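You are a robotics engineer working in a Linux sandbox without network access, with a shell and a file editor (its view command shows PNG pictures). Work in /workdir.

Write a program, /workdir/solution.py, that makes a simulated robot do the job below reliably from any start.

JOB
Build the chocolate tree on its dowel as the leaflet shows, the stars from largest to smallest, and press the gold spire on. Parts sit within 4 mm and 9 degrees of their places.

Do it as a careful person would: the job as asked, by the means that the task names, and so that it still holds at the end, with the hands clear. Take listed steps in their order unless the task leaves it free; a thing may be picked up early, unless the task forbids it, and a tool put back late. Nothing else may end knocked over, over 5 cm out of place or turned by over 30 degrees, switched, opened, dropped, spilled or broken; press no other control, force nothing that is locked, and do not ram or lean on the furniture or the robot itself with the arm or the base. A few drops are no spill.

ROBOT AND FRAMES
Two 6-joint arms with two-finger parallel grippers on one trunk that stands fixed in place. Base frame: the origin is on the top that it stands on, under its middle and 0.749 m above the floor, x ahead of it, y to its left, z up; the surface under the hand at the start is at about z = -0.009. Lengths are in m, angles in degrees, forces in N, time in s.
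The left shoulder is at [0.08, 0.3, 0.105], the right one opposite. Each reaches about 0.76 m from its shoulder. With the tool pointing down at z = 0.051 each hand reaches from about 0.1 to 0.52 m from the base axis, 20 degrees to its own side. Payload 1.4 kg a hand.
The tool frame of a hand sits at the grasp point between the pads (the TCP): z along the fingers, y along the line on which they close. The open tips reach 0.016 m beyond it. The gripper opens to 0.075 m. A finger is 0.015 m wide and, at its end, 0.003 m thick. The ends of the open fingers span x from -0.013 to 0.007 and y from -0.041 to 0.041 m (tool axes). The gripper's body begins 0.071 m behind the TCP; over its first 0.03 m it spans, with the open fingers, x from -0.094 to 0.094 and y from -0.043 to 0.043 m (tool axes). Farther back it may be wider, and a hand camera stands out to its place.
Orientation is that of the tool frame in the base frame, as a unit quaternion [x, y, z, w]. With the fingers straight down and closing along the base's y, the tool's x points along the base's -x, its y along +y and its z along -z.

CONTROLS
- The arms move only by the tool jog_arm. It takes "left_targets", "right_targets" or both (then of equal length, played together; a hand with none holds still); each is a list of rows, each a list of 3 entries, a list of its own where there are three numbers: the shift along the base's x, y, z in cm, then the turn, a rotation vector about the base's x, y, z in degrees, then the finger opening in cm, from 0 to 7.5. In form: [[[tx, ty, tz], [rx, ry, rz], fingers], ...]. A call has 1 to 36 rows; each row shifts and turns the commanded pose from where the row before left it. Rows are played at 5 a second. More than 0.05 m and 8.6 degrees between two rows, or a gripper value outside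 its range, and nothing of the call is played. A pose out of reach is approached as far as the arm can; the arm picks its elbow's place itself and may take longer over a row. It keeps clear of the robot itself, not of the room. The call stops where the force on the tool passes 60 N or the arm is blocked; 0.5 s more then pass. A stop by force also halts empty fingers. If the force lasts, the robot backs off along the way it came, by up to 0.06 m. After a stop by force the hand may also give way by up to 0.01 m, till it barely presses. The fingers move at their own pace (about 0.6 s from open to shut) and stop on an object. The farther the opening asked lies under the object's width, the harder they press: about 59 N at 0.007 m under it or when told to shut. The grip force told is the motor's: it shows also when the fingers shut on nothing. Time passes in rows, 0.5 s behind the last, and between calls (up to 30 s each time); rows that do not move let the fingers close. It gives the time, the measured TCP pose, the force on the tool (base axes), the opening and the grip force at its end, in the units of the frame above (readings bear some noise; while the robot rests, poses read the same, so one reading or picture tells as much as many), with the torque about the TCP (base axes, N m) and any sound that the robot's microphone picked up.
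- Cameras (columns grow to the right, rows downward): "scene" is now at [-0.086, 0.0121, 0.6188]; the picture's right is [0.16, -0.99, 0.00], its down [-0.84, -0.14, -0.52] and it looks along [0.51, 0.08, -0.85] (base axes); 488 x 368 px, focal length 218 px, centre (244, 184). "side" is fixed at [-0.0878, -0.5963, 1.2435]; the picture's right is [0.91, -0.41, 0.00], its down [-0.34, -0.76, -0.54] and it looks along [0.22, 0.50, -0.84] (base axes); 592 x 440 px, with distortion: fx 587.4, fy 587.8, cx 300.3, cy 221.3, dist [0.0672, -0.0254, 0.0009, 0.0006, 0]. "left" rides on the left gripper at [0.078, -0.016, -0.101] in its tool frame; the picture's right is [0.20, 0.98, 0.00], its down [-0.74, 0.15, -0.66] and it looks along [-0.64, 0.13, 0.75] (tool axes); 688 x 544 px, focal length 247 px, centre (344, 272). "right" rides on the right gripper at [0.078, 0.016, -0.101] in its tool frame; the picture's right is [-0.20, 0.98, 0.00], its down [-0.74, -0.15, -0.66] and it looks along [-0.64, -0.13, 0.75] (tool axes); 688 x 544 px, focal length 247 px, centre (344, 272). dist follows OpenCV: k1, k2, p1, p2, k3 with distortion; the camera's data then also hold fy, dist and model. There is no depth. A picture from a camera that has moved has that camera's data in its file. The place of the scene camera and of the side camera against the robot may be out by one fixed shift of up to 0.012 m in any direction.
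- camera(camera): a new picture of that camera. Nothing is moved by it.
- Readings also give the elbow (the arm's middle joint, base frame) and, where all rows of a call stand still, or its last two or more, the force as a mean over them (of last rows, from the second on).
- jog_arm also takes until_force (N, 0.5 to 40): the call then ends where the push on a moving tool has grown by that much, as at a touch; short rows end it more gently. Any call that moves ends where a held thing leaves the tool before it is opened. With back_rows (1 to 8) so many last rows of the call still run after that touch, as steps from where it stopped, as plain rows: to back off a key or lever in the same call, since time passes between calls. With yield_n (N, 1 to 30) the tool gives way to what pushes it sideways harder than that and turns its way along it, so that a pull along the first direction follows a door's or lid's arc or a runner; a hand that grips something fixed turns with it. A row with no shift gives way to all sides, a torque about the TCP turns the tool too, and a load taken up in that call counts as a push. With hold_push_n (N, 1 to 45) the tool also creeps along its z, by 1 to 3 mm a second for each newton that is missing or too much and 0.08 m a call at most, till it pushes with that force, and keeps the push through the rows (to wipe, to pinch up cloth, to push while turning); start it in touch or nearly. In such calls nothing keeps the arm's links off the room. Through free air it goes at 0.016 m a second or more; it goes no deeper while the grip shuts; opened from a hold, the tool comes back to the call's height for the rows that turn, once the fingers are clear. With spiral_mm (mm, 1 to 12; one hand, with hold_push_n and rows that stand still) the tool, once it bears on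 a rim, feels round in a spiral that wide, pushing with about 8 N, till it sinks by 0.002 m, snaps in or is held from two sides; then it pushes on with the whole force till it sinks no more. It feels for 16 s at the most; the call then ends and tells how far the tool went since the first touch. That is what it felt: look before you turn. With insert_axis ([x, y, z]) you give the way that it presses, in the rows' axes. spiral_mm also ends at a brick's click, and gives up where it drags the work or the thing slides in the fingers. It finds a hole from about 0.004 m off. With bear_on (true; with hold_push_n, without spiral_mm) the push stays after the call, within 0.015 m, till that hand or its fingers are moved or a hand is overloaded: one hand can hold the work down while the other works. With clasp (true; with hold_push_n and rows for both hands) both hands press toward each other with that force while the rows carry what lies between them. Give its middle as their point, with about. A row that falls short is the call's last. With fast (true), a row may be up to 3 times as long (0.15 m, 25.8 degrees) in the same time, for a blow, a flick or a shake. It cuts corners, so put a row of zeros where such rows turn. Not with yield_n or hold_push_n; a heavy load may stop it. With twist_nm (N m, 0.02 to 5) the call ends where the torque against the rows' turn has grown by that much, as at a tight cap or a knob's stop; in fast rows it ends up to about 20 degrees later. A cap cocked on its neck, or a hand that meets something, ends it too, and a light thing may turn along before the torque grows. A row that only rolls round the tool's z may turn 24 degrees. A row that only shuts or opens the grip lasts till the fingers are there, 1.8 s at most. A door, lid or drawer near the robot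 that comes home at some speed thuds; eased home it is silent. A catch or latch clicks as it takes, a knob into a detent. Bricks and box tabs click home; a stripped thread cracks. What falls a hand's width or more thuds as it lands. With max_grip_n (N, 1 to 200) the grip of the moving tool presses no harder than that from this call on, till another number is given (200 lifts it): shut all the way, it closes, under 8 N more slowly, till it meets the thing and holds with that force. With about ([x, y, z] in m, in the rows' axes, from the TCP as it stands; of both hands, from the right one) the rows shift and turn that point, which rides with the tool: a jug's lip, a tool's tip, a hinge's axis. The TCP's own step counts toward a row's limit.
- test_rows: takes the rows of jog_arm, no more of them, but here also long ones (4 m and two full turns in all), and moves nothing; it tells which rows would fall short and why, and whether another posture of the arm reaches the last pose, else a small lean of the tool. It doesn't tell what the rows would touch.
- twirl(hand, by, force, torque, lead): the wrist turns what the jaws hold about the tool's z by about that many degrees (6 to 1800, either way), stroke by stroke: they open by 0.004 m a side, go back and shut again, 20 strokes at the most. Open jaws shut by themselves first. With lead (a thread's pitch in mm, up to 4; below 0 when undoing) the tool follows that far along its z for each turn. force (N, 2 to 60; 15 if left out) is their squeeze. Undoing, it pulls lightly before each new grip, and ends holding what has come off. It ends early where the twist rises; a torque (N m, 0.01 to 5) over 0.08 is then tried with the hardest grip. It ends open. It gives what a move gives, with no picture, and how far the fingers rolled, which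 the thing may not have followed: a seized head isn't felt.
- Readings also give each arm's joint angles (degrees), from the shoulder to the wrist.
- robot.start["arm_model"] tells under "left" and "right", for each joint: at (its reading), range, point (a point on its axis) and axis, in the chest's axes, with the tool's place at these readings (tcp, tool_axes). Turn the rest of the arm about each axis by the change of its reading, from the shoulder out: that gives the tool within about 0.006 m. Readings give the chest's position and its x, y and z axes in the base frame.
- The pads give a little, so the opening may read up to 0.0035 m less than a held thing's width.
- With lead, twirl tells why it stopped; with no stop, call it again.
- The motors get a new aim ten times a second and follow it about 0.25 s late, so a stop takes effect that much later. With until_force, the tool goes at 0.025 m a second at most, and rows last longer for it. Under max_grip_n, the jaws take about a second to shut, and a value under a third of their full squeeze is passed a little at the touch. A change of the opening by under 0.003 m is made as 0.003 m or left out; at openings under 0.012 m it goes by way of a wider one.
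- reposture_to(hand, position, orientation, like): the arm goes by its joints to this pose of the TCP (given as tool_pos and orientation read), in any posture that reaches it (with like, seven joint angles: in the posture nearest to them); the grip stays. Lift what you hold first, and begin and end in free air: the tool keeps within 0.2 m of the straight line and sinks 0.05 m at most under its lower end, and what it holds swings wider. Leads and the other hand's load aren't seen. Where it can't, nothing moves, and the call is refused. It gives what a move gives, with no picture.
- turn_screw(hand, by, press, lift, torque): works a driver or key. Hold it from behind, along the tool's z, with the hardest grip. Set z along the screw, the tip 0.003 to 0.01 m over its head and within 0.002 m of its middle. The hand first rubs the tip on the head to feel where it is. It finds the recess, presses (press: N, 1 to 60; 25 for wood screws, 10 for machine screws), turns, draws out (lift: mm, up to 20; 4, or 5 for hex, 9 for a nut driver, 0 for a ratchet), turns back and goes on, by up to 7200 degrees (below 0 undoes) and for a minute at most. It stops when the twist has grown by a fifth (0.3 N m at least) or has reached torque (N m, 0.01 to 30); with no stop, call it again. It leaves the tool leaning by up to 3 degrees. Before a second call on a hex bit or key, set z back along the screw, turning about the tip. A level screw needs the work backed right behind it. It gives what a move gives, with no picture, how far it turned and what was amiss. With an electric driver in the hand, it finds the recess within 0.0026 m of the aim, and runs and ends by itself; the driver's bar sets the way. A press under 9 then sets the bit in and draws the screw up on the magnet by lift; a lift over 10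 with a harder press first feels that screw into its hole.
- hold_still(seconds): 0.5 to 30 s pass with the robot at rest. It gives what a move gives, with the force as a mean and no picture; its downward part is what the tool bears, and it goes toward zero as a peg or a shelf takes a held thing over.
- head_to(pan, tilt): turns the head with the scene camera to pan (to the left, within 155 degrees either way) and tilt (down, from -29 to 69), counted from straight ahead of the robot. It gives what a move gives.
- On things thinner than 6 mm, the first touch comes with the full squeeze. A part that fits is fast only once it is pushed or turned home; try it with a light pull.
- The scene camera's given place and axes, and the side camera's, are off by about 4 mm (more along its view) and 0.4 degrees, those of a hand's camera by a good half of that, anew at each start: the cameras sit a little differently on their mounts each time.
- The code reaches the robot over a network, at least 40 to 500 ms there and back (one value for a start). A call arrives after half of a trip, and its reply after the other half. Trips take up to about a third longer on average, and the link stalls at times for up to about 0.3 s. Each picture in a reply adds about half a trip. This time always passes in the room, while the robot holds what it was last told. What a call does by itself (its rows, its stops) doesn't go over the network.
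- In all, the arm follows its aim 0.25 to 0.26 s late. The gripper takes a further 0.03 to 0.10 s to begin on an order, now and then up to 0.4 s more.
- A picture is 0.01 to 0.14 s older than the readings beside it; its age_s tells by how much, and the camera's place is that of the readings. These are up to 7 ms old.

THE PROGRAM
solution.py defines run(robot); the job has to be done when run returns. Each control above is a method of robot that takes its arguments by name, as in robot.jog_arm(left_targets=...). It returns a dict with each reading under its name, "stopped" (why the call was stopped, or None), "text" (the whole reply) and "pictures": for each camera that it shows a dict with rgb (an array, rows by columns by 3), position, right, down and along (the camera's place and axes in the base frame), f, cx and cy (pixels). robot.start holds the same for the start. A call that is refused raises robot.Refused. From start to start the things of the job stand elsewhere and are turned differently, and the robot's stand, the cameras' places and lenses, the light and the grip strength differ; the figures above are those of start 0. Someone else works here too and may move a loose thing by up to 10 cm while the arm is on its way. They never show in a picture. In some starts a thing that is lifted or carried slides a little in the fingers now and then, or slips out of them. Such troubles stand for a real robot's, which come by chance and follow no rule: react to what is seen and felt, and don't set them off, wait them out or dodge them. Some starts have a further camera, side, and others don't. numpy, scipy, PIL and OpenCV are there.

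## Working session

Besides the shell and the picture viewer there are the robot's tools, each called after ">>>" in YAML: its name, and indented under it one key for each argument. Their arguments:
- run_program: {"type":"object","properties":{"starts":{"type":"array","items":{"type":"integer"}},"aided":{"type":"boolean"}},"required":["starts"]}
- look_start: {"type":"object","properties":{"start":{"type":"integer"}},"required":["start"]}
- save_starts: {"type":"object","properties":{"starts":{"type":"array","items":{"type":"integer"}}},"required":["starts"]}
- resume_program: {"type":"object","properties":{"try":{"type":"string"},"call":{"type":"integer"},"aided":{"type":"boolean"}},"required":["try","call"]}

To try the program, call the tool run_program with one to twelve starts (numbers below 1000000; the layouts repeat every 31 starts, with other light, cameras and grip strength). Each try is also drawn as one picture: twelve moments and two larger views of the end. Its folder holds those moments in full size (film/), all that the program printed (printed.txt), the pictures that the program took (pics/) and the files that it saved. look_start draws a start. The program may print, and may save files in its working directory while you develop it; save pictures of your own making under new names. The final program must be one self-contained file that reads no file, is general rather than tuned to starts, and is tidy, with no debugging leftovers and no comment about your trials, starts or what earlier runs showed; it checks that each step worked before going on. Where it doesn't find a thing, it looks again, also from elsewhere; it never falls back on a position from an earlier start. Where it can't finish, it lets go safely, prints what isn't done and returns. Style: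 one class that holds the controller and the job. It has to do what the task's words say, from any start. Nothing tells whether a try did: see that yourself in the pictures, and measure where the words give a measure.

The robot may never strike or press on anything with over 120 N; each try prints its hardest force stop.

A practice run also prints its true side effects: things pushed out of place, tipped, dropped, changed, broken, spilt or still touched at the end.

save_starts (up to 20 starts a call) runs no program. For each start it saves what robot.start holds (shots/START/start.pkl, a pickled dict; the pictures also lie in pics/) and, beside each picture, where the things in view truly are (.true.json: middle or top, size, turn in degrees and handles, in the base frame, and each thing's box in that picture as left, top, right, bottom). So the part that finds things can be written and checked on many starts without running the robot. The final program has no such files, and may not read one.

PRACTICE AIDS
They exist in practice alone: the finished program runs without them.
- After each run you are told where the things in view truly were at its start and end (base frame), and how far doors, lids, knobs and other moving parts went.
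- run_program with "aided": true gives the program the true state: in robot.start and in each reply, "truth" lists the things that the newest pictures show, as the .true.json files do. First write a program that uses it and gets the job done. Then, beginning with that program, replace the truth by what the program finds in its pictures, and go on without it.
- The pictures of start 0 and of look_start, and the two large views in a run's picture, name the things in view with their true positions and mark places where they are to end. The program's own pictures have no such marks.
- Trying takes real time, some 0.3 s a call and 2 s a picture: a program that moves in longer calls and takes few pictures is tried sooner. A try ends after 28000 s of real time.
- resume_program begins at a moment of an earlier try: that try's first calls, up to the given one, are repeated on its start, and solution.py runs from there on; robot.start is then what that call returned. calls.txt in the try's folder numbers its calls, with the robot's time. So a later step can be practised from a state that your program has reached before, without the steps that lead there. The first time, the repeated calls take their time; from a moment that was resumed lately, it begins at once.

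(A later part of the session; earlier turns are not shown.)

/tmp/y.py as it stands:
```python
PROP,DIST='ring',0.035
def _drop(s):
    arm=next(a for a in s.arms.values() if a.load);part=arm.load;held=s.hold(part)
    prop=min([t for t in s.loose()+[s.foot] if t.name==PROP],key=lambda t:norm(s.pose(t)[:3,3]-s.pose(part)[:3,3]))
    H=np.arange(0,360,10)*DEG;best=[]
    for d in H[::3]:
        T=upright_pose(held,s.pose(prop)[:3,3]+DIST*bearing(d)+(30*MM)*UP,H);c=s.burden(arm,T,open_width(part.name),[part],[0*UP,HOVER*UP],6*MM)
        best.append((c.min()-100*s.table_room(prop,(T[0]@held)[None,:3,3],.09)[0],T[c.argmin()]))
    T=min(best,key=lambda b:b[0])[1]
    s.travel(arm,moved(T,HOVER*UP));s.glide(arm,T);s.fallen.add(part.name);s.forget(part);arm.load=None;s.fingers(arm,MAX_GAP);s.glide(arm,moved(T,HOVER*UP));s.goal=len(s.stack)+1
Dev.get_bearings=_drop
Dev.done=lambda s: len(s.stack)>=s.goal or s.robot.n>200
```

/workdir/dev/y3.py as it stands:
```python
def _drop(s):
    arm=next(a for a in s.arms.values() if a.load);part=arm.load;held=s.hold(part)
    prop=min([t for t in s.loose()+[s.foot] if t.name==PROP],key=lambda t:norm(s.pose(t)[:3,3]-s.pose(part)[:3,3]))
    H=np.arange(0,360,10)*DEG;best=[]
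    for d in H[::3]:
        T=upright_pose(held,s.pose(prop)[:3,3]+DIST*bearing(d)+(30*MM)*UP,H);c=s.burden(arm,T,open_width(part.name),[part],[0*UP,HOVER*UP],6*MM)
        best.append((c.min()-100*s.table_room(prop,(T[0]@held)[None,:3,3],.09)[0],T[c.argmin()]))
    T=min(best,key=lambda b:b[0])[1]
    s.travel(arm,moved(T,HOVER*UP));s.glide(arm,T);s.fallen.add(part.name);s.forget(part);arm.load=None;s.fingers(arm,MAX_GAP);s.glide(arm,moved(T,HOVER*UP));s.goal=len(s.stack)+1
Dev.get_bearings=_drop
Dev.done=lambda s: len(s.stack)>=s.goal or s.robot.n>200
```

>>> resume_program:
  try: "062_start233"
  call: 287
  aided: true

```text
start 233: the program ran to its end; ended at 430 s after 74 calls; force stops 0; side effects: none; picture: runs/065_start233/film.png
truly, at the start (base frame, m): marble tree foot middle [0.346, 0.091, 0.1], turned -81.0 degrees; chocolate trunk middle [0.224, 0.153, 0.01], turned 87.0 degrees; chocolate star middle [0.621, -0.132, 0.003], turned -111.0 degrees; white chocolate ring middle [0.265, 0.224, 0.004], turned 87.0 degrees; chocolate star middle [0.296, 0.379, 0.003], turned 35.0 degrees; white chocolate ring middle [0.448, -0.082, 0.004], turned 107.0 degrees; chocolate star middle [0.445, 0.291, 0.003], turned 94.0 degrees; white chocolate ring middle [0.296, -0.194, 0.004], turned 142.0 degrees; chocolate star middle [0.559, 0.034, 0.003], turned -51.0 degrees; white chocolate ring middle [0.365, -0.243, 0.004], turned 132.0 degrees; chocolate star middle [0.495, 0.422, 0.003], turned 114.0 degrees; white chocolate ring middle [0.373, -0.058, 0.004], turned -124.0 degrees; chocolate star middle [0.197, 0.057, 0.003], turned -111.0 degrees; gold spire middle [0.41, -0.148, 0.01], turned 120.0 degrees; chocolate tree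 leaflet middle [0.653, 0.313, 0.129], turned -93.0 degrees
truly, at the end (base frame, m): marble tree foot middle [0.347, 0.093, 0.1], turned -81.0 degrees; chocolate trunk middle [0.347, 0.093, 0.034], turned 91.0 degrees; chocolate star middle [0.346, 0.093, 0.053], turned -101.0 degrees; white chocolate ring middle [0.265, 0.224, 0.004], turned 87.0 degrees; chocolate star middle [0.347, 0.092, 0.079], turned 169.0 degrees; white chocolate ring middle [0.448, -0.082, 0.004], turned 107.0 degrees; chocolate star middle [0.445, 0.291, 0.003], turned 94.0 degrees; white chocolate ring middle [0.296, -0.194, 0.004], turned 142.0 degrees; chocolate star middle [0.559, 0.034, 0.003], turned -51.0 degrees; white chocolate ring middle [0.365, -0.243, 0.004], turned 132.0 degrees; chocolate star middle [0.495, 0.422, 0.003], turned 114.0 degrees; white chocolate ring middle [0.347, 0.093, 0.066], turned -95.0 degrees; chocolate star middle [0.197, 0.057, 0.003], turned -111.0 degrees; gold spire middle [0.41, -0.148, 0.01], turned 120.0 degrees; chocolate tree leaflet middle [0.653, 0.313, 0.129], turned -93.0 degrees
Not done: these parts aren't on the tree: ring, star 3, ring, star 4, ring, star 5, ring, star 6, spire
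stack 4 snapped False calls 72 pics 13 clock 430.4 cpu 7
```

```bash
cd /workdir; cut -c1-200 runs/065_start233/dev.txt | head -60; ls runs/065_start233/pics
```

```text
  FORGET 3 star 2
  look 10 r survey fits 11 known 15 | star 2 q0.82 n171 [ 0.5 -1.3 -0.5] tilt10 yaw-1
PLAN 16 t366 star 2 left h73 a25 cost 0.9  [28.7 25.9]
  look 19 l confirm fits 6 known 15 | star 2 q0.82 n296 [-0.2 -1.6  0.2] tilt10 yaw-1
  look 24 l confirm fits 5 known 15 | star 2 q0.83 n254 [-0.4 -1.7  0.3] tilt10 yaw-1
  grasp 32 True 60.8 4.3
  tight 32 60.8 4.3 9.0
  look 37 l check_load fits 6 known 15 | star 2 q0.88 n202 [-1.5 -1.9  1. ] tilt10 yaw-0 | foot q0.99 n52 [-2.  -3.9  1.3] tilt0
  look 40 l set_on fits 10 known 15 | star 2 q0.87 n203 [-0.1 -4.5  1.6] tilt1 yaw0 | foot q0.91 n201 [-2.  -3.9  1.3] tilt0 | off [-1.1  3.4 22.3] true [-3.  4. 22.]
  look 43 l check_load fits 10 known 15 | star 2 q0.84 n201 [-0.  -4.5  1.4] tilt1 yaw0 | foot q0.92 n201 [-2.  -3.9  1.2] tilt0
  look 50 l set_on fits 10 known 15 | star 2 q0.79 n202 [-0.7 -4.6  2. ] tilt1 yaw0 | foot q0.93 n195 [-2.1 -3.9  1.2] tilt0 | off [-0.6  0.4  2.8] true [-2.  1.  2.]
  look 51 r set_on fits 7 known 15 | star 2 q0.79 n179 [-2.4 -3.3  2.6] tilt0 yaw0 | foot q0.89 n134 [-2.1 -3.9  1.1] tilt0 | off [-2.3  1.6  3.4] true [-2.  1.  2.]
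  look 53 l set_on fits 10 known 15 | star 2 q0.81 n204 [-1.9 -2.9  2.1] tilt0 yaw0 | foot q0.95 n189 [-2.1 -3.8  1.1] tilt0 | off [ 0.2 -0.   4. ] true [ 0. -1.  3.]
  look 54 r set_on fits 7 known 15 | star 2 q0.77 n178 [-2.  -2.8  2.1] tilt0 yaw0 | foot q0.87 n134 [-2.1 -3.8  1.1] tilt0 | off [0.1 0.1 4. ] true [ 0. -1.  3.]
  look 56 l entered fits 10 known 15 | star 2 q0.80 n200 [-2.2 -3.2  1.4] tilt0 yaw0 | foot q0.94 n189 [-2.1 -3.7  1.1] tilt0 | off [-0.1 -0.5 -6.7] true [ 0. -1. -7.]
  look 57 r entered fits 7 known 15 | star 2 q0.75 n177 [-2.3 -3.1  2.4] tilt0 yaw0 | foot q0.87 n125 [-2.1 -3.7  1.1] tilt0 | off [-0.3 -0.4 -6.7] true [ 0. -1. -8.]
  look 68 l leave_on_dowel fits 10 known 15 | foot q0.89 n211 [-1.8 -4.   1.2] tilt0 | star 2 q0.73 n210 [-1.9 -3.3  1.1] tilt0 yaw-1
PRINT Not done: these parts aren't on the tree: ring, star 3, ring, star 4, ring, star 5, ring, star 6, spire
323_left.json
323_left.png
324_left.json
324_left.png
325_right.json
325_right.png
336_right.json
336_right.png
345_left.json
345_left.png
350_left.json
350_left.png
364_left.json
364_left.png
367_left.json
367_left.png
371_left.json
371_left.png
378_left.json
378_left.png
379_right.json
379_right.png
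381_left.json
381_left.png
382_right.json
382_right.png
384_left.json
384_left.png
385_right.json
385_right.png
397_left.json
397_left.png
```

View /workdir/runs/065_start233/film.png

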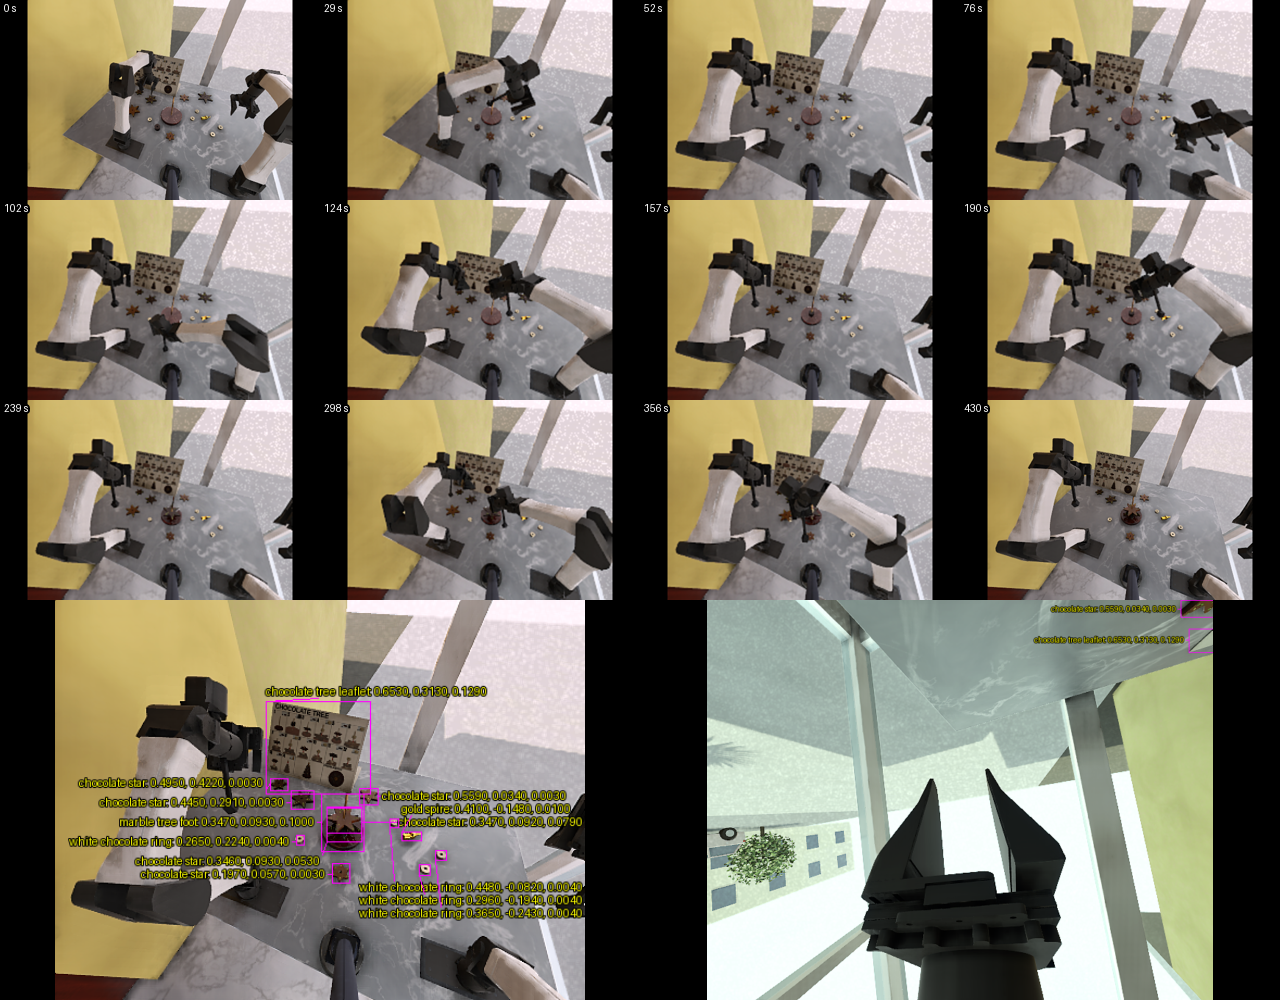

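```bash
cd /workdir; (echo "PROP,DIST='foot',0.105"; cat dev/y3.py) > /tmp/y.py; python dev/res.py 062_start233 287 /tmp/y.py; ls -la solution.py
```

```text
-rw-r--r-- 1 agent agent 393111 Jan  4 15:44 solution.py
```

>>> resume_program:
  try: "062_start233"
  call: 287
  aided: true

```text
start 233: the program ran to its end; ended at 538 s after 214 calls; force stops 0; side effects: none; picture: runs/066_start233/film.png
truly, at the start (base frame, m): marble tree foot middle [0.346, 0.091, 0.1], turned -81.0 degrees; chocolate trunk middle [0.224, 0.153, 0.01], turned 87.0 degrees; chocolate star middle [0.621, -0.132, 0.003], turned -111.0 degrees; white chocolate ring middle [0.265, 0.224, 0.004], turned 87.0 degrees; chocolate star middle [0.296, 0.379, 0.003], turned 35.0 degrees; white chocolate ring middle [0.448, -0.082, 0.004], turned 107.0 degrees; chocolate star middle [0.445, 0.291, 0.003], turned 94.0 degrees; white chocolate ring middle [0.296, -0.194, 0.004], turned 142.0 degrees; chocolate star middle [0.559, 0.034, 0.003], turned -51.0 degrees; white chocolate ring middle [0.365, -0.243, 0.004], turned 132.0 degrees; chocolate star middle [0.495, 0.422, 0.003], turned 114.0 degrees; white chocolate ring middle [0.373, -0.058, 0.004], turned -124.0 degrees; chocolate star middle [0.197, 0.057, 0.003], turned -111.0 degrees; gold spire middle [0.41, -0.148, 0.01], turned 120.0 degrees; chocolate tree leaflet middle [0.653, 0.313, 0.129], turned -93.0 degrees
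truly, at the end (base frame, m): marble tree foot middle [0.346, 0.094, 0.1], turned -81.0 degrees; chocolate trunk middle [0.346, 0.095, 0.034], turned 92.0 degrees; chocolate star middle [0.345, 0.094, 0.053], turned -66.0 degrees; white chocolate ring middle [0.265, 0.224, 0.004], turned 87.0 degrees; chocolate star middle [0.345, 0.094, 0.079], turned -157.0 degrees; white chocolate ring middle [0.448, -0.082, 0.004], turned 107.0 degrees; chocolate star middle [0.445, 0.291, 0.003], turned 94.0 degrees; white chocolate ring middle [0.296, -0.194, 0.004], turned 142.0 degrees; chocolate star middle [0.559, 0.034, 0.003], turned -51.0 degrees; white chocolate ring middle [0.365, -0.243, 0.004], turned 132.0 degrees; chocolate star middle [0.495, 0.422, 0.003], turned 114.0 degrees; white chocolate ring middle [0.346, 0.094, 0.066], turned -61.0 degrees; chocolate star middle [0.197, 0.057, 0.003], turned -111.0 degrees; gold spire middle [0.41, -0.148, 0.01], turned 120.0 degrees; chocolate tree leaflet middle [0.653, 0.313, 0.129], turned -93.0 degrees
Trouble: the star 2 isn't where it was.
Trouble: the star 2 slipped out of the fingers.
Not done: these parts aren't on the tree: ring, star 3, ring, star 4, ring, star 5, ring, star 6, spire
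stack 4 snapped False calls 212 pics 20 clock 537.7 cpu 19
```

```bash
cd /workdir; cut -c1-200 runs/066_start233/dev.txt | head -80; ls runs/066_start233/pics | grep png | tr '\n' ' '
```

```text
  FORGET 4 star 2
  look 9 l survey fits 11 known 15 | star 2 q0.77 n198 [-0.6 -4.5  1.3] tilt15 yaw-2
PLAN 47 t359 star 2 left h228 a-5 cost 4.8 relay [43.6 14.6]
  look 50 l confirm fits 6 known 15 | star 2 q0.79 n317 [-1.1 -4.3  2. ] tilt15 yaw-2
  look 52 l confirm fits 4 known 15 | star 2 q0.79 n303 [-1.  -4.3  2.1] tilt15 yaw-2
  grasp 62 True 60.6 7.9
  tight 62 60.6 7.9 9.0
  look 67 l check_load fits 5 known 15 | star 2 q0.71 n250 [-2.1 -3.2  5.4] tilt4 yaw-0 | foot MISS [-2.1 -3.9  1.8] tilt0
  look 73 l confirm fits 3 known 15 | star 2 MISS [ -1.2  -3.4 -12.2] tilt15 yaw-1
  FORGET 76 star 2
  look 76 l inspect fits 9 known 15 | star 2 q0.86 n360 [ 0.  -5.9  0.9] tilt15 yaw-2
PRINT Trouble: the star 2 isn't where it was.
PLAN 115 t404 star 2 left h227 a-5 cost 5.6 relay [43.9 14.2]
  look 118 l confirm fits 6 known 15 | star 2 q0.76 n317 [-0.4 -5.2  1.5] tilt15 yaw-2
  look 124 l confirm fits 4 known 15 | star 2 q0.77 n301 [-0.5 -5.1  1.7] tilt15 yaw-2
  grasp 134 True 60.5 8.4
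  tight 134 60.5 8.4 9.0
  look 139 l check_load fits 4 known 15 | star 2 q0.80 n233 [-1.4 -3.4  2.8] tilt10 yaw-1 | foot MISS [-2.1 -4.   1.7] tilt0
   ! 142 stopped in row 22 (left hand): the held thing left the tool; the commanded pose is now the measured one []
  FORGET 142 star 2
PRINT Trouble: the star 2 slipped out of the fingers.
   ! 144 stopped in row 5 (left hand): the held thing left the tool; the commanded pose is now the measured one []
  look 150 l survey fits 10 known 15 | star 2 q0.81 n186 [-3.5 -3.4  1.7] tilt0 yaw-0
PLAN 156 t470 star 2 left h323 a40 cost 0.2  [27.1 -7.4]
  look 159 l confirm fits 10 known 15 | star 2 q0.84 n321 [-2.9 -4.   1.3] tilt0 yaw-1
  look 162 l confirm fits 8 known 15 | star 2 q0.77 n265 [-2.7 -4.   1.2] tilt0 yaw-1
  grasp 170 True 60.2 8.2
  tight 170 60.2 8.2 9.0
  look 175 l check_load fits 8 known 15 | star 2 q0.82 n208 [-2.1 -3.4  1.6] tilt1 yaw0 | foot q0.69 n249 [-2.1 -3.9  1.7] tilt0
  look 178 l set_on fits 8 known 15 | star 2 q0.88 n204 [-0.2 -5.1  1.8] tilt1 yaw0 | foot q0.90 n183 [-2.  -3.9  1.7] tilt0 | off [-0.3 -0.1 23.1] true [-2.  1. 23.]
  look 181 l check_load fits 8 known 15 | star 2 q0.87 n207 [ 0.  -5.4  1.5] tilt1 yaw0 | foot q0.90 n184 [-2.  -3.9  1.7] tilt0
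  look 187 l set_on fits 8 known 15 | star 2 q0.83 n205 [ 1.  -5.3  1.9] tilt0 yaw0 | foot q0.91 n179 [-2.  -3.9  1.7] tilt0 | off [ 0.  -0.4  4.3] true [-3.  1.  4.]
  look 188 r set_on fits 3 known 15 | star 2 q0.63 n139 [ 0.6 -4.7  2.1] tilt0 yaw0 | foot q0.87 n123 [-2.  -3.9  1.6] tilt0 | off [-0.3  0.2  4.4] true [-3.  1.  4.]
  look 192 l entered fits 8 known 15 | star 2 q0.84 n206 [ 0.3 -4.8  2.1] tilt0 yaw0 | foot q0.91 n173 [-1.9 -3.7  1.6] tilt0 | off [ 1.3 -1.1 -7.5] true [-1.  0. -8.]
  look 193 r entered fits 2 known 15 | star 2 MISS [ 0.3 -4.8  2.2] tilt0 yaw0 | foot q0.88 n102 [-1.9 -3.8  1.6] tilt0 | off [ 1.2 -1.  -7.5] true [-1.  0. -8.]
  look 208 l leave_on_dowel fits 7 known 15 | foot q0.90 n216 [-2.  -3.6  1.6] tilt0 | star 2 q0.77 n214 [-1.3 -3.9  1.5] tilt0 yaw-0
PRINT Not done: these parts aren't on the tree: ring, star 3, ring, star 4, ring, star 5, ring, star 6, spire
324_left.png 325_left.png 326_right.png 335_left.png 377_left.png 379_left.png 395_left.png 401_left.png 405_left.png 447_left.png 454_left.png 469_left.png 481_left.png 491_left.png 494_left.png 507_left.png 511_left.png 514_left.png 520_left.png 521_right.png 525_left.png 526_right.png 542_left.png 
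```

```bash
cd /workdir; sh dev/mk.sh; cat src/e_job.py
```

```text
2216 solution.py

    # ------------------------------------------------------------ the steps of the job

    def confirm(self, arm, thing):
        """Looks at a thing from where the arm is; raises if it isn't there."""
        if id(thing) not in self.look(arm).fits:
            if thing.holder is self.table:
                thing.misses += 1
                self.inspect(arm, thing, 2)
            raise RuntimeError(f"the {thing.name} isn't where it was")

    def confirm_tree(self, planned, *viewers):
        """Looks at the tree and gives the views; raises if it isn't seen on the place that was planned with."""
        views = [self.look(arm) for arm in viewers if arm]
        if not any(id(thing) in view.fits for view in views for thing in [self.foot] + self.stack):
            self.foot.misses += 1
        if self.foot.misses or norm(self.dowel(0) - planned) > 15 * MM:
            raise RuntimeError("the tree isn't where it was")
        return views

    def grasp(self, arm, part):
        """Shuts the fingers on a part; tells whether they found it as wide as it is."""
        self.fingers(arm, 0, max_grip_n=GENTLE)
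        for _ in range(4):
            gap = arm.gap
            self.fingers(arm, 0)
            if gap - arm.gap < 0.5 * MM:
                break
        return -8 * MM < arm.gap - grip_width(part.name) < (9 if part.name == "spire" else 3) * MM

    def tighten(self, arm, star):
        """A star juts out and needs a firm grip, which is built up for as long as the chocolate doesn't give."""

        def width():
            return arm.gap + PAD_GIVE * self.reply[arm.name + "_gripper_force"]

        whole, force = width(), GENTLE + 2
        while force < self.firmness * (1 if self.limp(star) else 1 + star.droops / 4):
            self.fingers(arm, 0, max_grip_n=1.07 * force)
            if whole - width() > 0.55 * MM:
                self.fingers(arm, 0, max_grip_n=force)
                star.shape = squashed(star.shape, self.held_pose(star)[1, :3], 1 - width() / whole)
                self.firmness = min(self.firmness, 0.9 * force)
                break
            force *= 1.07
        arm.held_gap = arm.gap

    def take_over(self, arm, part, held):
        """Notes a part as held; the fingers have centred it, and may have turned it if it lay askew."""
        skew = abs(held[1, 2])
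        held[1, 3] = 0
        arm.load, arm.held_gap = part, arm.gap
        self.assign(part, arm, held, [MM, 0.5 * MM, MM, DEG + skew / 3, 1.5 * DEG, DEG + skew / 2])

    def take(self, part, way):
        """Brings the fingers down round a part and shuts them."""
        arm, name = way.arm, part.name

        def goal(lift):
            return self.grip_at(part, self.pose(part), lift, way.heading, way.tilt)

        arm.opening = way.opening
        self.travel(arm, goal(way.hover))
        planned = goal(0)
        self.confirm(arm, part)
        room = self.clearance(arm, self.solve(arm, goal(0))[None], arm.opening, None, [part], False)[0]
        if norm(goal(0)[:3, 3] - planned[:3, 3]) > 15 * MM or room < 0:
            raise RuntimeError(f"things have moved round the {name}")
        above = (25 * MM if name == "spire" else part.shape.height) + 3 * MM
        self.glide(arm, goal(above))
        self.settle(arm, goal(above), MM)
        self.confirm(arm, part)
        self.settle(arm, goal(above))
        self.glide(arm, goal(MM), 8 * MM)
        self.settle(arm, goal(0), 0.8 * MM, tries=3)
        held = inverse(self.tool(arm)) @ self.pose(part)
        if self.tool(arm)[2, 3] > goal(5 * MM)[2, 3] or not self.grasp(arm, part):
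            self.fingers(arm, way.opening)
            self.glide(arm, goal(way.hover))
            self.loosen(part, self.leeway(part) / 2)
            raise self.snag(arm, arm.q, f"got no grip on the {name}")
        self.take_over(arm, part, held)

    def pick(self, part, way):
        """Takes a part up; a star that droops is set straight back, to be taken in a better way."""
        arm = way.arm
        self.take(part, way)
        if part.name in STARS:
            self.tighten(arm, part)
        tool = self.rise(arm, way.hover)
        self.check_load(arm)
        if self.hangs(part) and not self.limp(part):
            part.droops += 1
            self.lay(arm, tool)
            raise RuntimeError(f"the {part.name} drooped in the fingers")

    def check_load(self, arm):
        """Looks at the part in the fingers; a star that isn't seen there has drooped."""
        if id(arm.load) not in self.look(arm).fits and arm.load.name in STARS:
            arm.load.misses += 2

    def well_held(self, part):
        """Whether a part in the fingers is still seen, and much as it was taken."""
        slide = self.state[part.error.at]
        return part.misses < 2 and norm(slide[:3]) < 15 * MM and norm(slide[3:]) < 14 * DEG

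    def hangs(self, part):
        return part.name in STARS and not self.well_held(part)

    def hold(self, part):
        """A part's pose in the fingers; one that has swung is turned back by what it is laid on."""
        return self.held_pose(part) if self.well_held(part) else part.rest

    def put_down(self, arm, spots=()):
        """Lays the held part on the table, on one of some spots or else on the best that is free."""
        part, known, options = arm.load, {}, []
        for spot in list(spots) + list(self.free_spots(part)[:60]):
            options.append((*self.relay(arm, part, self.hold(part), spot, known), spot))
            cost, heading, spot = min(options, key=lambda option: option[0])
            if cost < (20 if len(options) > 8 or len(options) == len(spots) else 0):
                break
        if cost == np.inf:
            raise RuntimeError(f"no spot is free for the {part.name}")

        def goal(lift):
            return resting_pose(part.name, self.hold(part), spot + (self.level() + lift) * UP, heading)

        descent = [goal(HOVER + 20 * MM * (not self.well_held(part)))]
        if self.hangs(part):
            descent = levelling_arc(goal(0), 1.7 * part.shape.radius)[:-1]
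        self.travel(arm, descent[0])
        self.loosen(part, CREEP)
        self.look(arm)
        if not self.roomy(arm, goal(0)):
            raise RuntimeError(f"the spot for the {part.name} isn't free")
        for tool in descent[1:]:
            self.glide(arm, tool)
        self.lay(arm, goal(0.3 * MM))

    def roomy(self, arm, tool):
        """Whether there is room to open the fingers round their load at a pose."""
        opening = open_width(arm.load.name)
        return self.clearance(arm, self.solve(arm, tool)[None], opening, arm.load, (), False)[0] > 2 * MM

    def lay(self, arm, tool):
        """Lowers the tool to a pose that has its load on the table, and leaves that there."""
        self.glide(arm, moved(tool, 5 * MM * UP))
        self.settle(arm, tool, MM, tries=3)
        part, arm.load = arm.load, None
        rest = at_rest(part.name, self.tool(arm) @ self.hold(part))
        self.assign(part, self.table, rest, looseness(2 * MM, 3 * DEG * has_yaw(part.name, rest)))
        self.fingers(arm, open_width(part.name))
        self.glide(arm, moved(self.tool(arm), 0.6 * HOVER * UP))
        self.confirm(arm, part)

    def nudge(self, part):
        """Slides a part that can't be gripped where it lies a little way over the table."""
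        arm, tool, stroke = self.nudging(part)
        self.fingers(arm, 0, max_grip_n=FIRM)
        self.travel(arm, moved(tool, HOVER * UP))
        self.confirm(arm, part)
        self.glide(arm, moved(tool, 3 * MM * UP))
        self.settle(arm, tool, MM, tries=3)
        self.glide(arm, moved(tool, stroke), 4 * MM)
        self.forget(part)
        self.glide(arm, moved(tool, 0.8 * stroke))
        self.rise(arm, HOVER)

    def offset(self, part):
        """Where a held part's hole is, from the dowel's tip."""
        return self.pose(part)[:3, 3] - self.dowel(DOWEL_TOP)

    def thread(self, arm):
        """Sets the held part on the dowel, lowers it and lets it go."""
        part, self.snapped = arm.load, False
        _, first, last = self.threading(arm, part, self.hold(part))

        def goal(height):
            held = self.hold(part)
            tool = upright_pose(held, self.dowel(height), last, self.due_yaw(part.name))
            twist = np.interp(height, [self.lowest(part, held), entry_height(part.name)], [0, first - last])
            return tool @ held @ frame(axes=turn(twist * UP)) @ inverse(held)

        if not (self.draw_on if self.hangs(part) else self.set_on)(arm, goal):
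            part.misses, part.droops = part.misses + 2, part.droops + 1
            self.withdraw(arm, 15 * MM, part.shape.radius * np.array([(0, 1.7), (1, 1.3), (1.9, 0)]))
            raise RuntimeError(f"the {part.name} didn't go onto the dowel")
        self.assign(part, arm, self.held_pose(part), CREEP)
        lowest = max(self.seat() + 1.5 * MM, self.lowest(part, self.hold(part)))
        now = DOWEL_TOP + self.offset(part)[2]
        for height in np.linspace(now, lowest, int(max(now - lowest, 0) / (30 * MM)) + 2)[1:]:
            self.bring(arm, goal(height), 1.2 * MM, 2)
            if DOWEL_TOP + self.offset(part)[2] > height + 5 * MM:
                break
        self.leave_on_dowel(arm)

    def bring(self, arm, tool, tolerance=0.5 * MM, tries=5):
        """Takes the tool to a pose nearby, with the hole of its load going straight."""
        hole = self.hold(arm.load)[:3, 3]
        self.glide(arm, tool, 10 * MM, hole)
        self.settle(arm, tool, tolerance, hole, tries)

    def set_on(self, arm, goal):
        """Brings a part's hole down over the dowel's tip, watched from two sides; tells whether it is on."""
        part, planned, above = arm.load, self.dowel(0), DOWEL_TOP + 4 * MM
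        self.travel(arm, goal(DOWEL_TOP + APPROACH))
        self.loosen(part, self.leeway(part))
        self.confirm_tree(planned, arm)
        mate = self.watch(arm)
        self.loosen(part, CREEP)
        self.check_load(arm)
        if not self.well_held(part):
            return False
        allowance = 0 * UP
        for _ in range(5):
            for _ in range(4):
                self.bring(arm, goal(above))
                self.loosen(part, CREEP)
                self.confirm_tree(planned, arm, mate)
                if not self.well_held(part):
                    return False
                if norm(self.offset(part)[:2]) < 1.2 * MM and norm(self.pose(part)[:2, 2]) < 3 * DEG:
                    break
            self.settle(arm, moved(goal(above), allowance), 0.5 * MM, self.hold(part)[:3, 3])
            self.glide(arm, moved(goal(entry_height(part.name)), allowance), 4 * MM)
            if self.entered(part, arm, mate):
                return True
            # The next try aims a little against the way that this one went astray.
            astray = self.offset(part) * [1, 1, 0]
            allowance = 0.6 * allowance - astray * min(0.6, 1.6 * MM / norm(astray))
            self.loosen(part, self.leeway(part) / 2)
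        return False

    def draw_on(self, arm, goal):
        """Lays a hanging star level on the dowel's tip and draws its hole over that; tells whether it is on."""
        star, planned, tool, short = arm.load, self.dowel(0), goal(DOWEL_TOP), 9 * MM
        descent = levelling_arc(moved(tool, short * ahead_of(tool)), 0.866 * star.shape.radius - short)
        self.travel(arm, descent[0])
        self.confirm_tree(planned, arm)
        for tool in moved(descent[1:], self.dowel(0) - planned):
            self.glide(arm, tool, 8 * MM)
        self.assign(star, arm, star.rest, self.leeway(star) * [1, 1, 1, 0, 0, 0])
        pivot = np.r_[np.cross(np.eye(3), star.rest[:3, 3] - PADS).T, np.eye(3)]
        for count, short in enumerate(np.arange(4, -7, -1.5) * MM):
            ways = pivot * ([1, 6, 1] if count else [5, 5, 5]) * DEG
            self.cov[star.error.at, star.error.at] += ways @ ways.T
            if id(star) in self.look(arm).fits and self.offset(star)[2] < -4.5 * MM:
                held = inverse(self.tool(arm)) @ moved(self.pose(star), self.offset(star) * [-1, -1, 0])
                self.assign(star, arm, swing(upright_tilt(star.rest) - upright_tilt(held)) @ held, CREEP)
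                return True
            tool = moved(self.tool(arm), short * ahead_of(tool) - self.offset(star) * [1, 1, 0])
            self.glide(arm, tool, 2 * MM)
            self.settle(arm, tool, tries=3)
        return False

    def entered(self, part, *viewers):
        """Whether a held part is seen to have the dowel's tip in its hole; the spire's hole is a tight one."""
        self.loosen(part, 2 * CREEP)
        self.loosen(self.foot, looseness(0.7 * MM, 0, 0, 0))
        seen = [id(part) in self.look(arm).fits for arm in viewers if arm]
        *aside, height = self.offset(part)
        centred = norm(aside) < max(3 * MM, -0.7 * height)
        return any(seen) and centred and height < (-0.7 if part.name == "spire" else -3.5) * MM

    def seat_on_dowel(self, part, yaw, doubt):
        """Notes a part as lying on the others on the dowel."""
        loose = part.name == "spire"
        axes = turn((yaw - heading_of(self.pose(self.foot)[:3, 0])) * UP)
        self.assign(part, self.foot, frame((self.seat() + 2 * MM * loose) * UP, axes),
                    looseness(0.3 * MM, doubt, (0.3 + loose) * MM, (0.3 + loose) * DEG))
        self.stack.append(part)

    def leave_on_dowel(self, arm):
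        part, arm.load = arm.load, None
        self.seat_on_dowel(part, heading_of(self.pose(part)[:3, 0]), 3 * DEG)
        self.fingers(arm, open_width(part.name))
        self.loosen(self.foot, looseness(1.5 * MM, DEG, 0, 0))
        self.withdraw(arm)
        if id(part) not in self.look(arm).fits:
            self.forget(self.stack.pop())

    def seek(self, part):
        """Looks for a part that was last seen at the dowel: on the tree, and else on the table."""
        for arm in sorted(self.arms.values(), key=lambda a: norm(self.tool(a)[:3, 3] - self.dowel(self.seat()))):
            if arm.opening == 0:
                self.fingers(arm, open_width(part.name))
                self.withdraw(arm)
            self.seat_on_dowel(part, self.due_yaw(part.name) or 0, 10 * DEG)
            if self.inspect(arm, part):
                self.stray = None
                return
            self.forget(self.stack.pop())
            self.park(arm)
        if not self.search(lambda: part.holder, 5):
            raise RuntimeError(f"the {part.name} is seen neither on the tree nor on the table")

    def askew(self, part):
        due = self.due_yaw(part.name)
        return due is not None and abs(wrap(yaw_of(self.pose(part)) - due, 60 * DEG)) > 5 * DEG

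    def true_up(self, star):
        """Takes the topmost star by two tips again and turns it to its yaw."""
        self.park_both()
        ways = self.grips(star, self.pose(star), 0.6 * HOVER)
        if not ways:
            raise RuntimeError(f"the {star.name} can't be reached on the tree")
        way = min(ways, key=lambda w: w.cost + ((w.tilt - 40 * DEG) / (20 * DEG)) ** 2 + self.rng.uniform(0, 0.3))
        self.take(star, way)
        held = self.held_pose(self.stack.pop())
        tool = upright_pose(held, self.dowel(self.seat() + 1.5 * MM), way.heading, self.due_yaw(star.name))
        try:
            self.glide(way.arm, tool, 4 * MM, held[:3, 3])
            self.settle(way.arm, tool, 1.2 * MM, held[:3, 3], 2)
        finally:
            if way.arm.load:
                self.leave_on_dowel(way.arm)

    def withdraw(self, arm, lift=3 * MM, ways=((0.06, 0.05), (0.06, 0.02), (0.04, 0.02), (0.02, 0.05))):
        """Lifts a hand a little and takes it away from the tree, by the first free one of some ways back and up."""
        self.glide(arm, moved(self.tool(arm), lift * UP))
        tool = self.tool(arm)
        for back, rise in ways:
            shift = rise * UP - back * ahead_of(tool)
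            q = self.solve(arm, moved(tool, shift))
            if joint_room(q) > 2 * DEG and self.clearance(arm, q[None], arm.opening, None, [self.foot])[0] > 3 * MM:
                return self.glide(arm, moved(tool, shift))

    def press(self):
        """Lays the flat of a finger on the spire's tip and bears down, ever harder, until it snaps on."""
        spire = self.stack[-1]
        self.park_both()

        def tip():
            return apply(self.pose(spire), spire.shape.height * UP[None])[0]

        def goal(lift):
            return pressing_pose(tip() + lift * UP, heading)

        planned, (arm, heading) = self.dowel(0), self.pressing(tip())
        self.fingers(arm, 0, max_grip_n=40)
        self.travel(arm, goal(APPROACH))
        self.confirm_tree(planned, arm)
        self.glide(arm, goal(6 * MM), 8 * MM)
        self.settle(arm, goal(6 * MM), MM, FLAT)
        self.look(arm)
        self.settle(arm, goal(6 * MM), MM, FLAT)
        self.glide(arm, goal(0), 3 * MM)
        rest, lead = arm.aim, press_lead(arm.side, arm.q)
        try:
            for force in np.arange(4, PRESS + 1, 4):
                self.drive(arm, [rest + force * lead] * 2)
                if self.snapped or self.reply[arm.name + "_contact_force"][2] > 52:
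                    break
        finally:
            self.drive(arm, arm.aim + np.outer(eased(10), rest - 5 * lead - arm.aim))
            self.glide(arm, goal(APPROACH))
        self.loosen(spire, looseness(0, 0, 2 * MM, DEG))
        self.loosen(self.foot, looseness(1.5 * MM, DEG, 0, 0))
        self.look(arm)

    def next_part(self, name):
        """The part of a kind that lies nearest to the tree, if one is known."""
        parts = [part for part in self.loose() if part.name == name]
        return min(parts, key=lambda t: norm(self.pose(t)[:3, 3] - self.dowel(0)), default=None)

    def add(self, name):
        """One try at getting a part nearer to its place on the tree."""
        arm = next((arm for arm in self.arms.values() if arm.load), None)
        spots = []
        if arm is None:
            part = self.search(lambda: self.next_part(name))
            if part is None:
                # It may lie askew or have been taken for another part, so all are made out afresh.
                self.fallen.add(name)
                for other in self.loose():
                    self.forget(other)
                raise RuntimeError(f"the {name} can't be found")
            self.park_both()
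            way = self.plan(part)
            if way is None:
                return self.nudge(part)
            arm, spots = way.arm, way.spots
            self.pick(part, way)
        part = arm.load
        fit = (self.well_held(part) or self.limp(part)) and self.threading(arm, part, self.hold(part))[0] < np.inf
        if spots or not fit:
            self.put_down(arm, spots)
        else:
            self.thread(arm)

    def get_bearings(self):
        """Finds the foot, calibrates both arms on it, and finds the parts."""
        self.overview(self.leaflet)
        self.overview(self.foot)
        self.territory.append(self.dowel(0))
        self.park_both()
        for arm in self.arms.values():
            for _ in range(10):
                if len(arm.views) < 6:
                    self.survey(self.survey_options(arm))
            self.park(arm)
        self.search(lambda: len(self.known()) == len(self.things), 8)

    def attempt(self, step, *arguments):
        """Does a step; tells whether it went without trouble."""
        try:
            step(*arguments)
            return True
        except (RuntimeError, self.robot.Refused) as trouble:
            print(f"Trouble: {trouble}.")
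            return False

    def advance(self, tries):
        """One more try at the next step of the job."""
        if self.foot.misses:
            self.park_both()
            self.overview(self.foot)
        if self.stray and self.stray.holder is None:
            return self.seek(self.stray)
        self.stray = None
        if self.stack and tries < 4 and self.askew(self.stack[-1]) and not any(a.load for a in self.arms.values()):
            self.true_up(self.stack[-1])
        elif len(self.stack) < len(ORDER):
            self.add(ORDER[len(self.stack)])
        else:
            self.press()

    def done(self):
        return len(self.stack) == len(ORDER) and self.snapped

    def finish(self):
        """Lays down what is still held, clears the hands and tells what is left to do."""
        for arm in self.arms.values():
            for _ in range(3):
                if arm.load is not None:
                    self.attempt(self.put_down, arm)
            if len(arm.views):
                self.attempt(self.park, arm)
        if len(self.stack) < len(ORDER):
            print("Not done: these parts aren't on the tree:", ", ".join(ORDER[len(self.stack):]))
        elif not self.snapped:
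            print("Not done: the spire is on the dowel, but hasn't snapped home.")

    def run(self):
        if any(self.attempt(self.get_bearings) for _ in range(3)):
            tries = height = 0
            while not self.done() and tries < 12:
                self.attempt(self.advance, tries)
                tries = 0 if len(self.stack) > height else tries + 1
                height = max(height, len(self.stack))
        self.finish()


def run(robot):
    ChocolateTree(robot).run()
```

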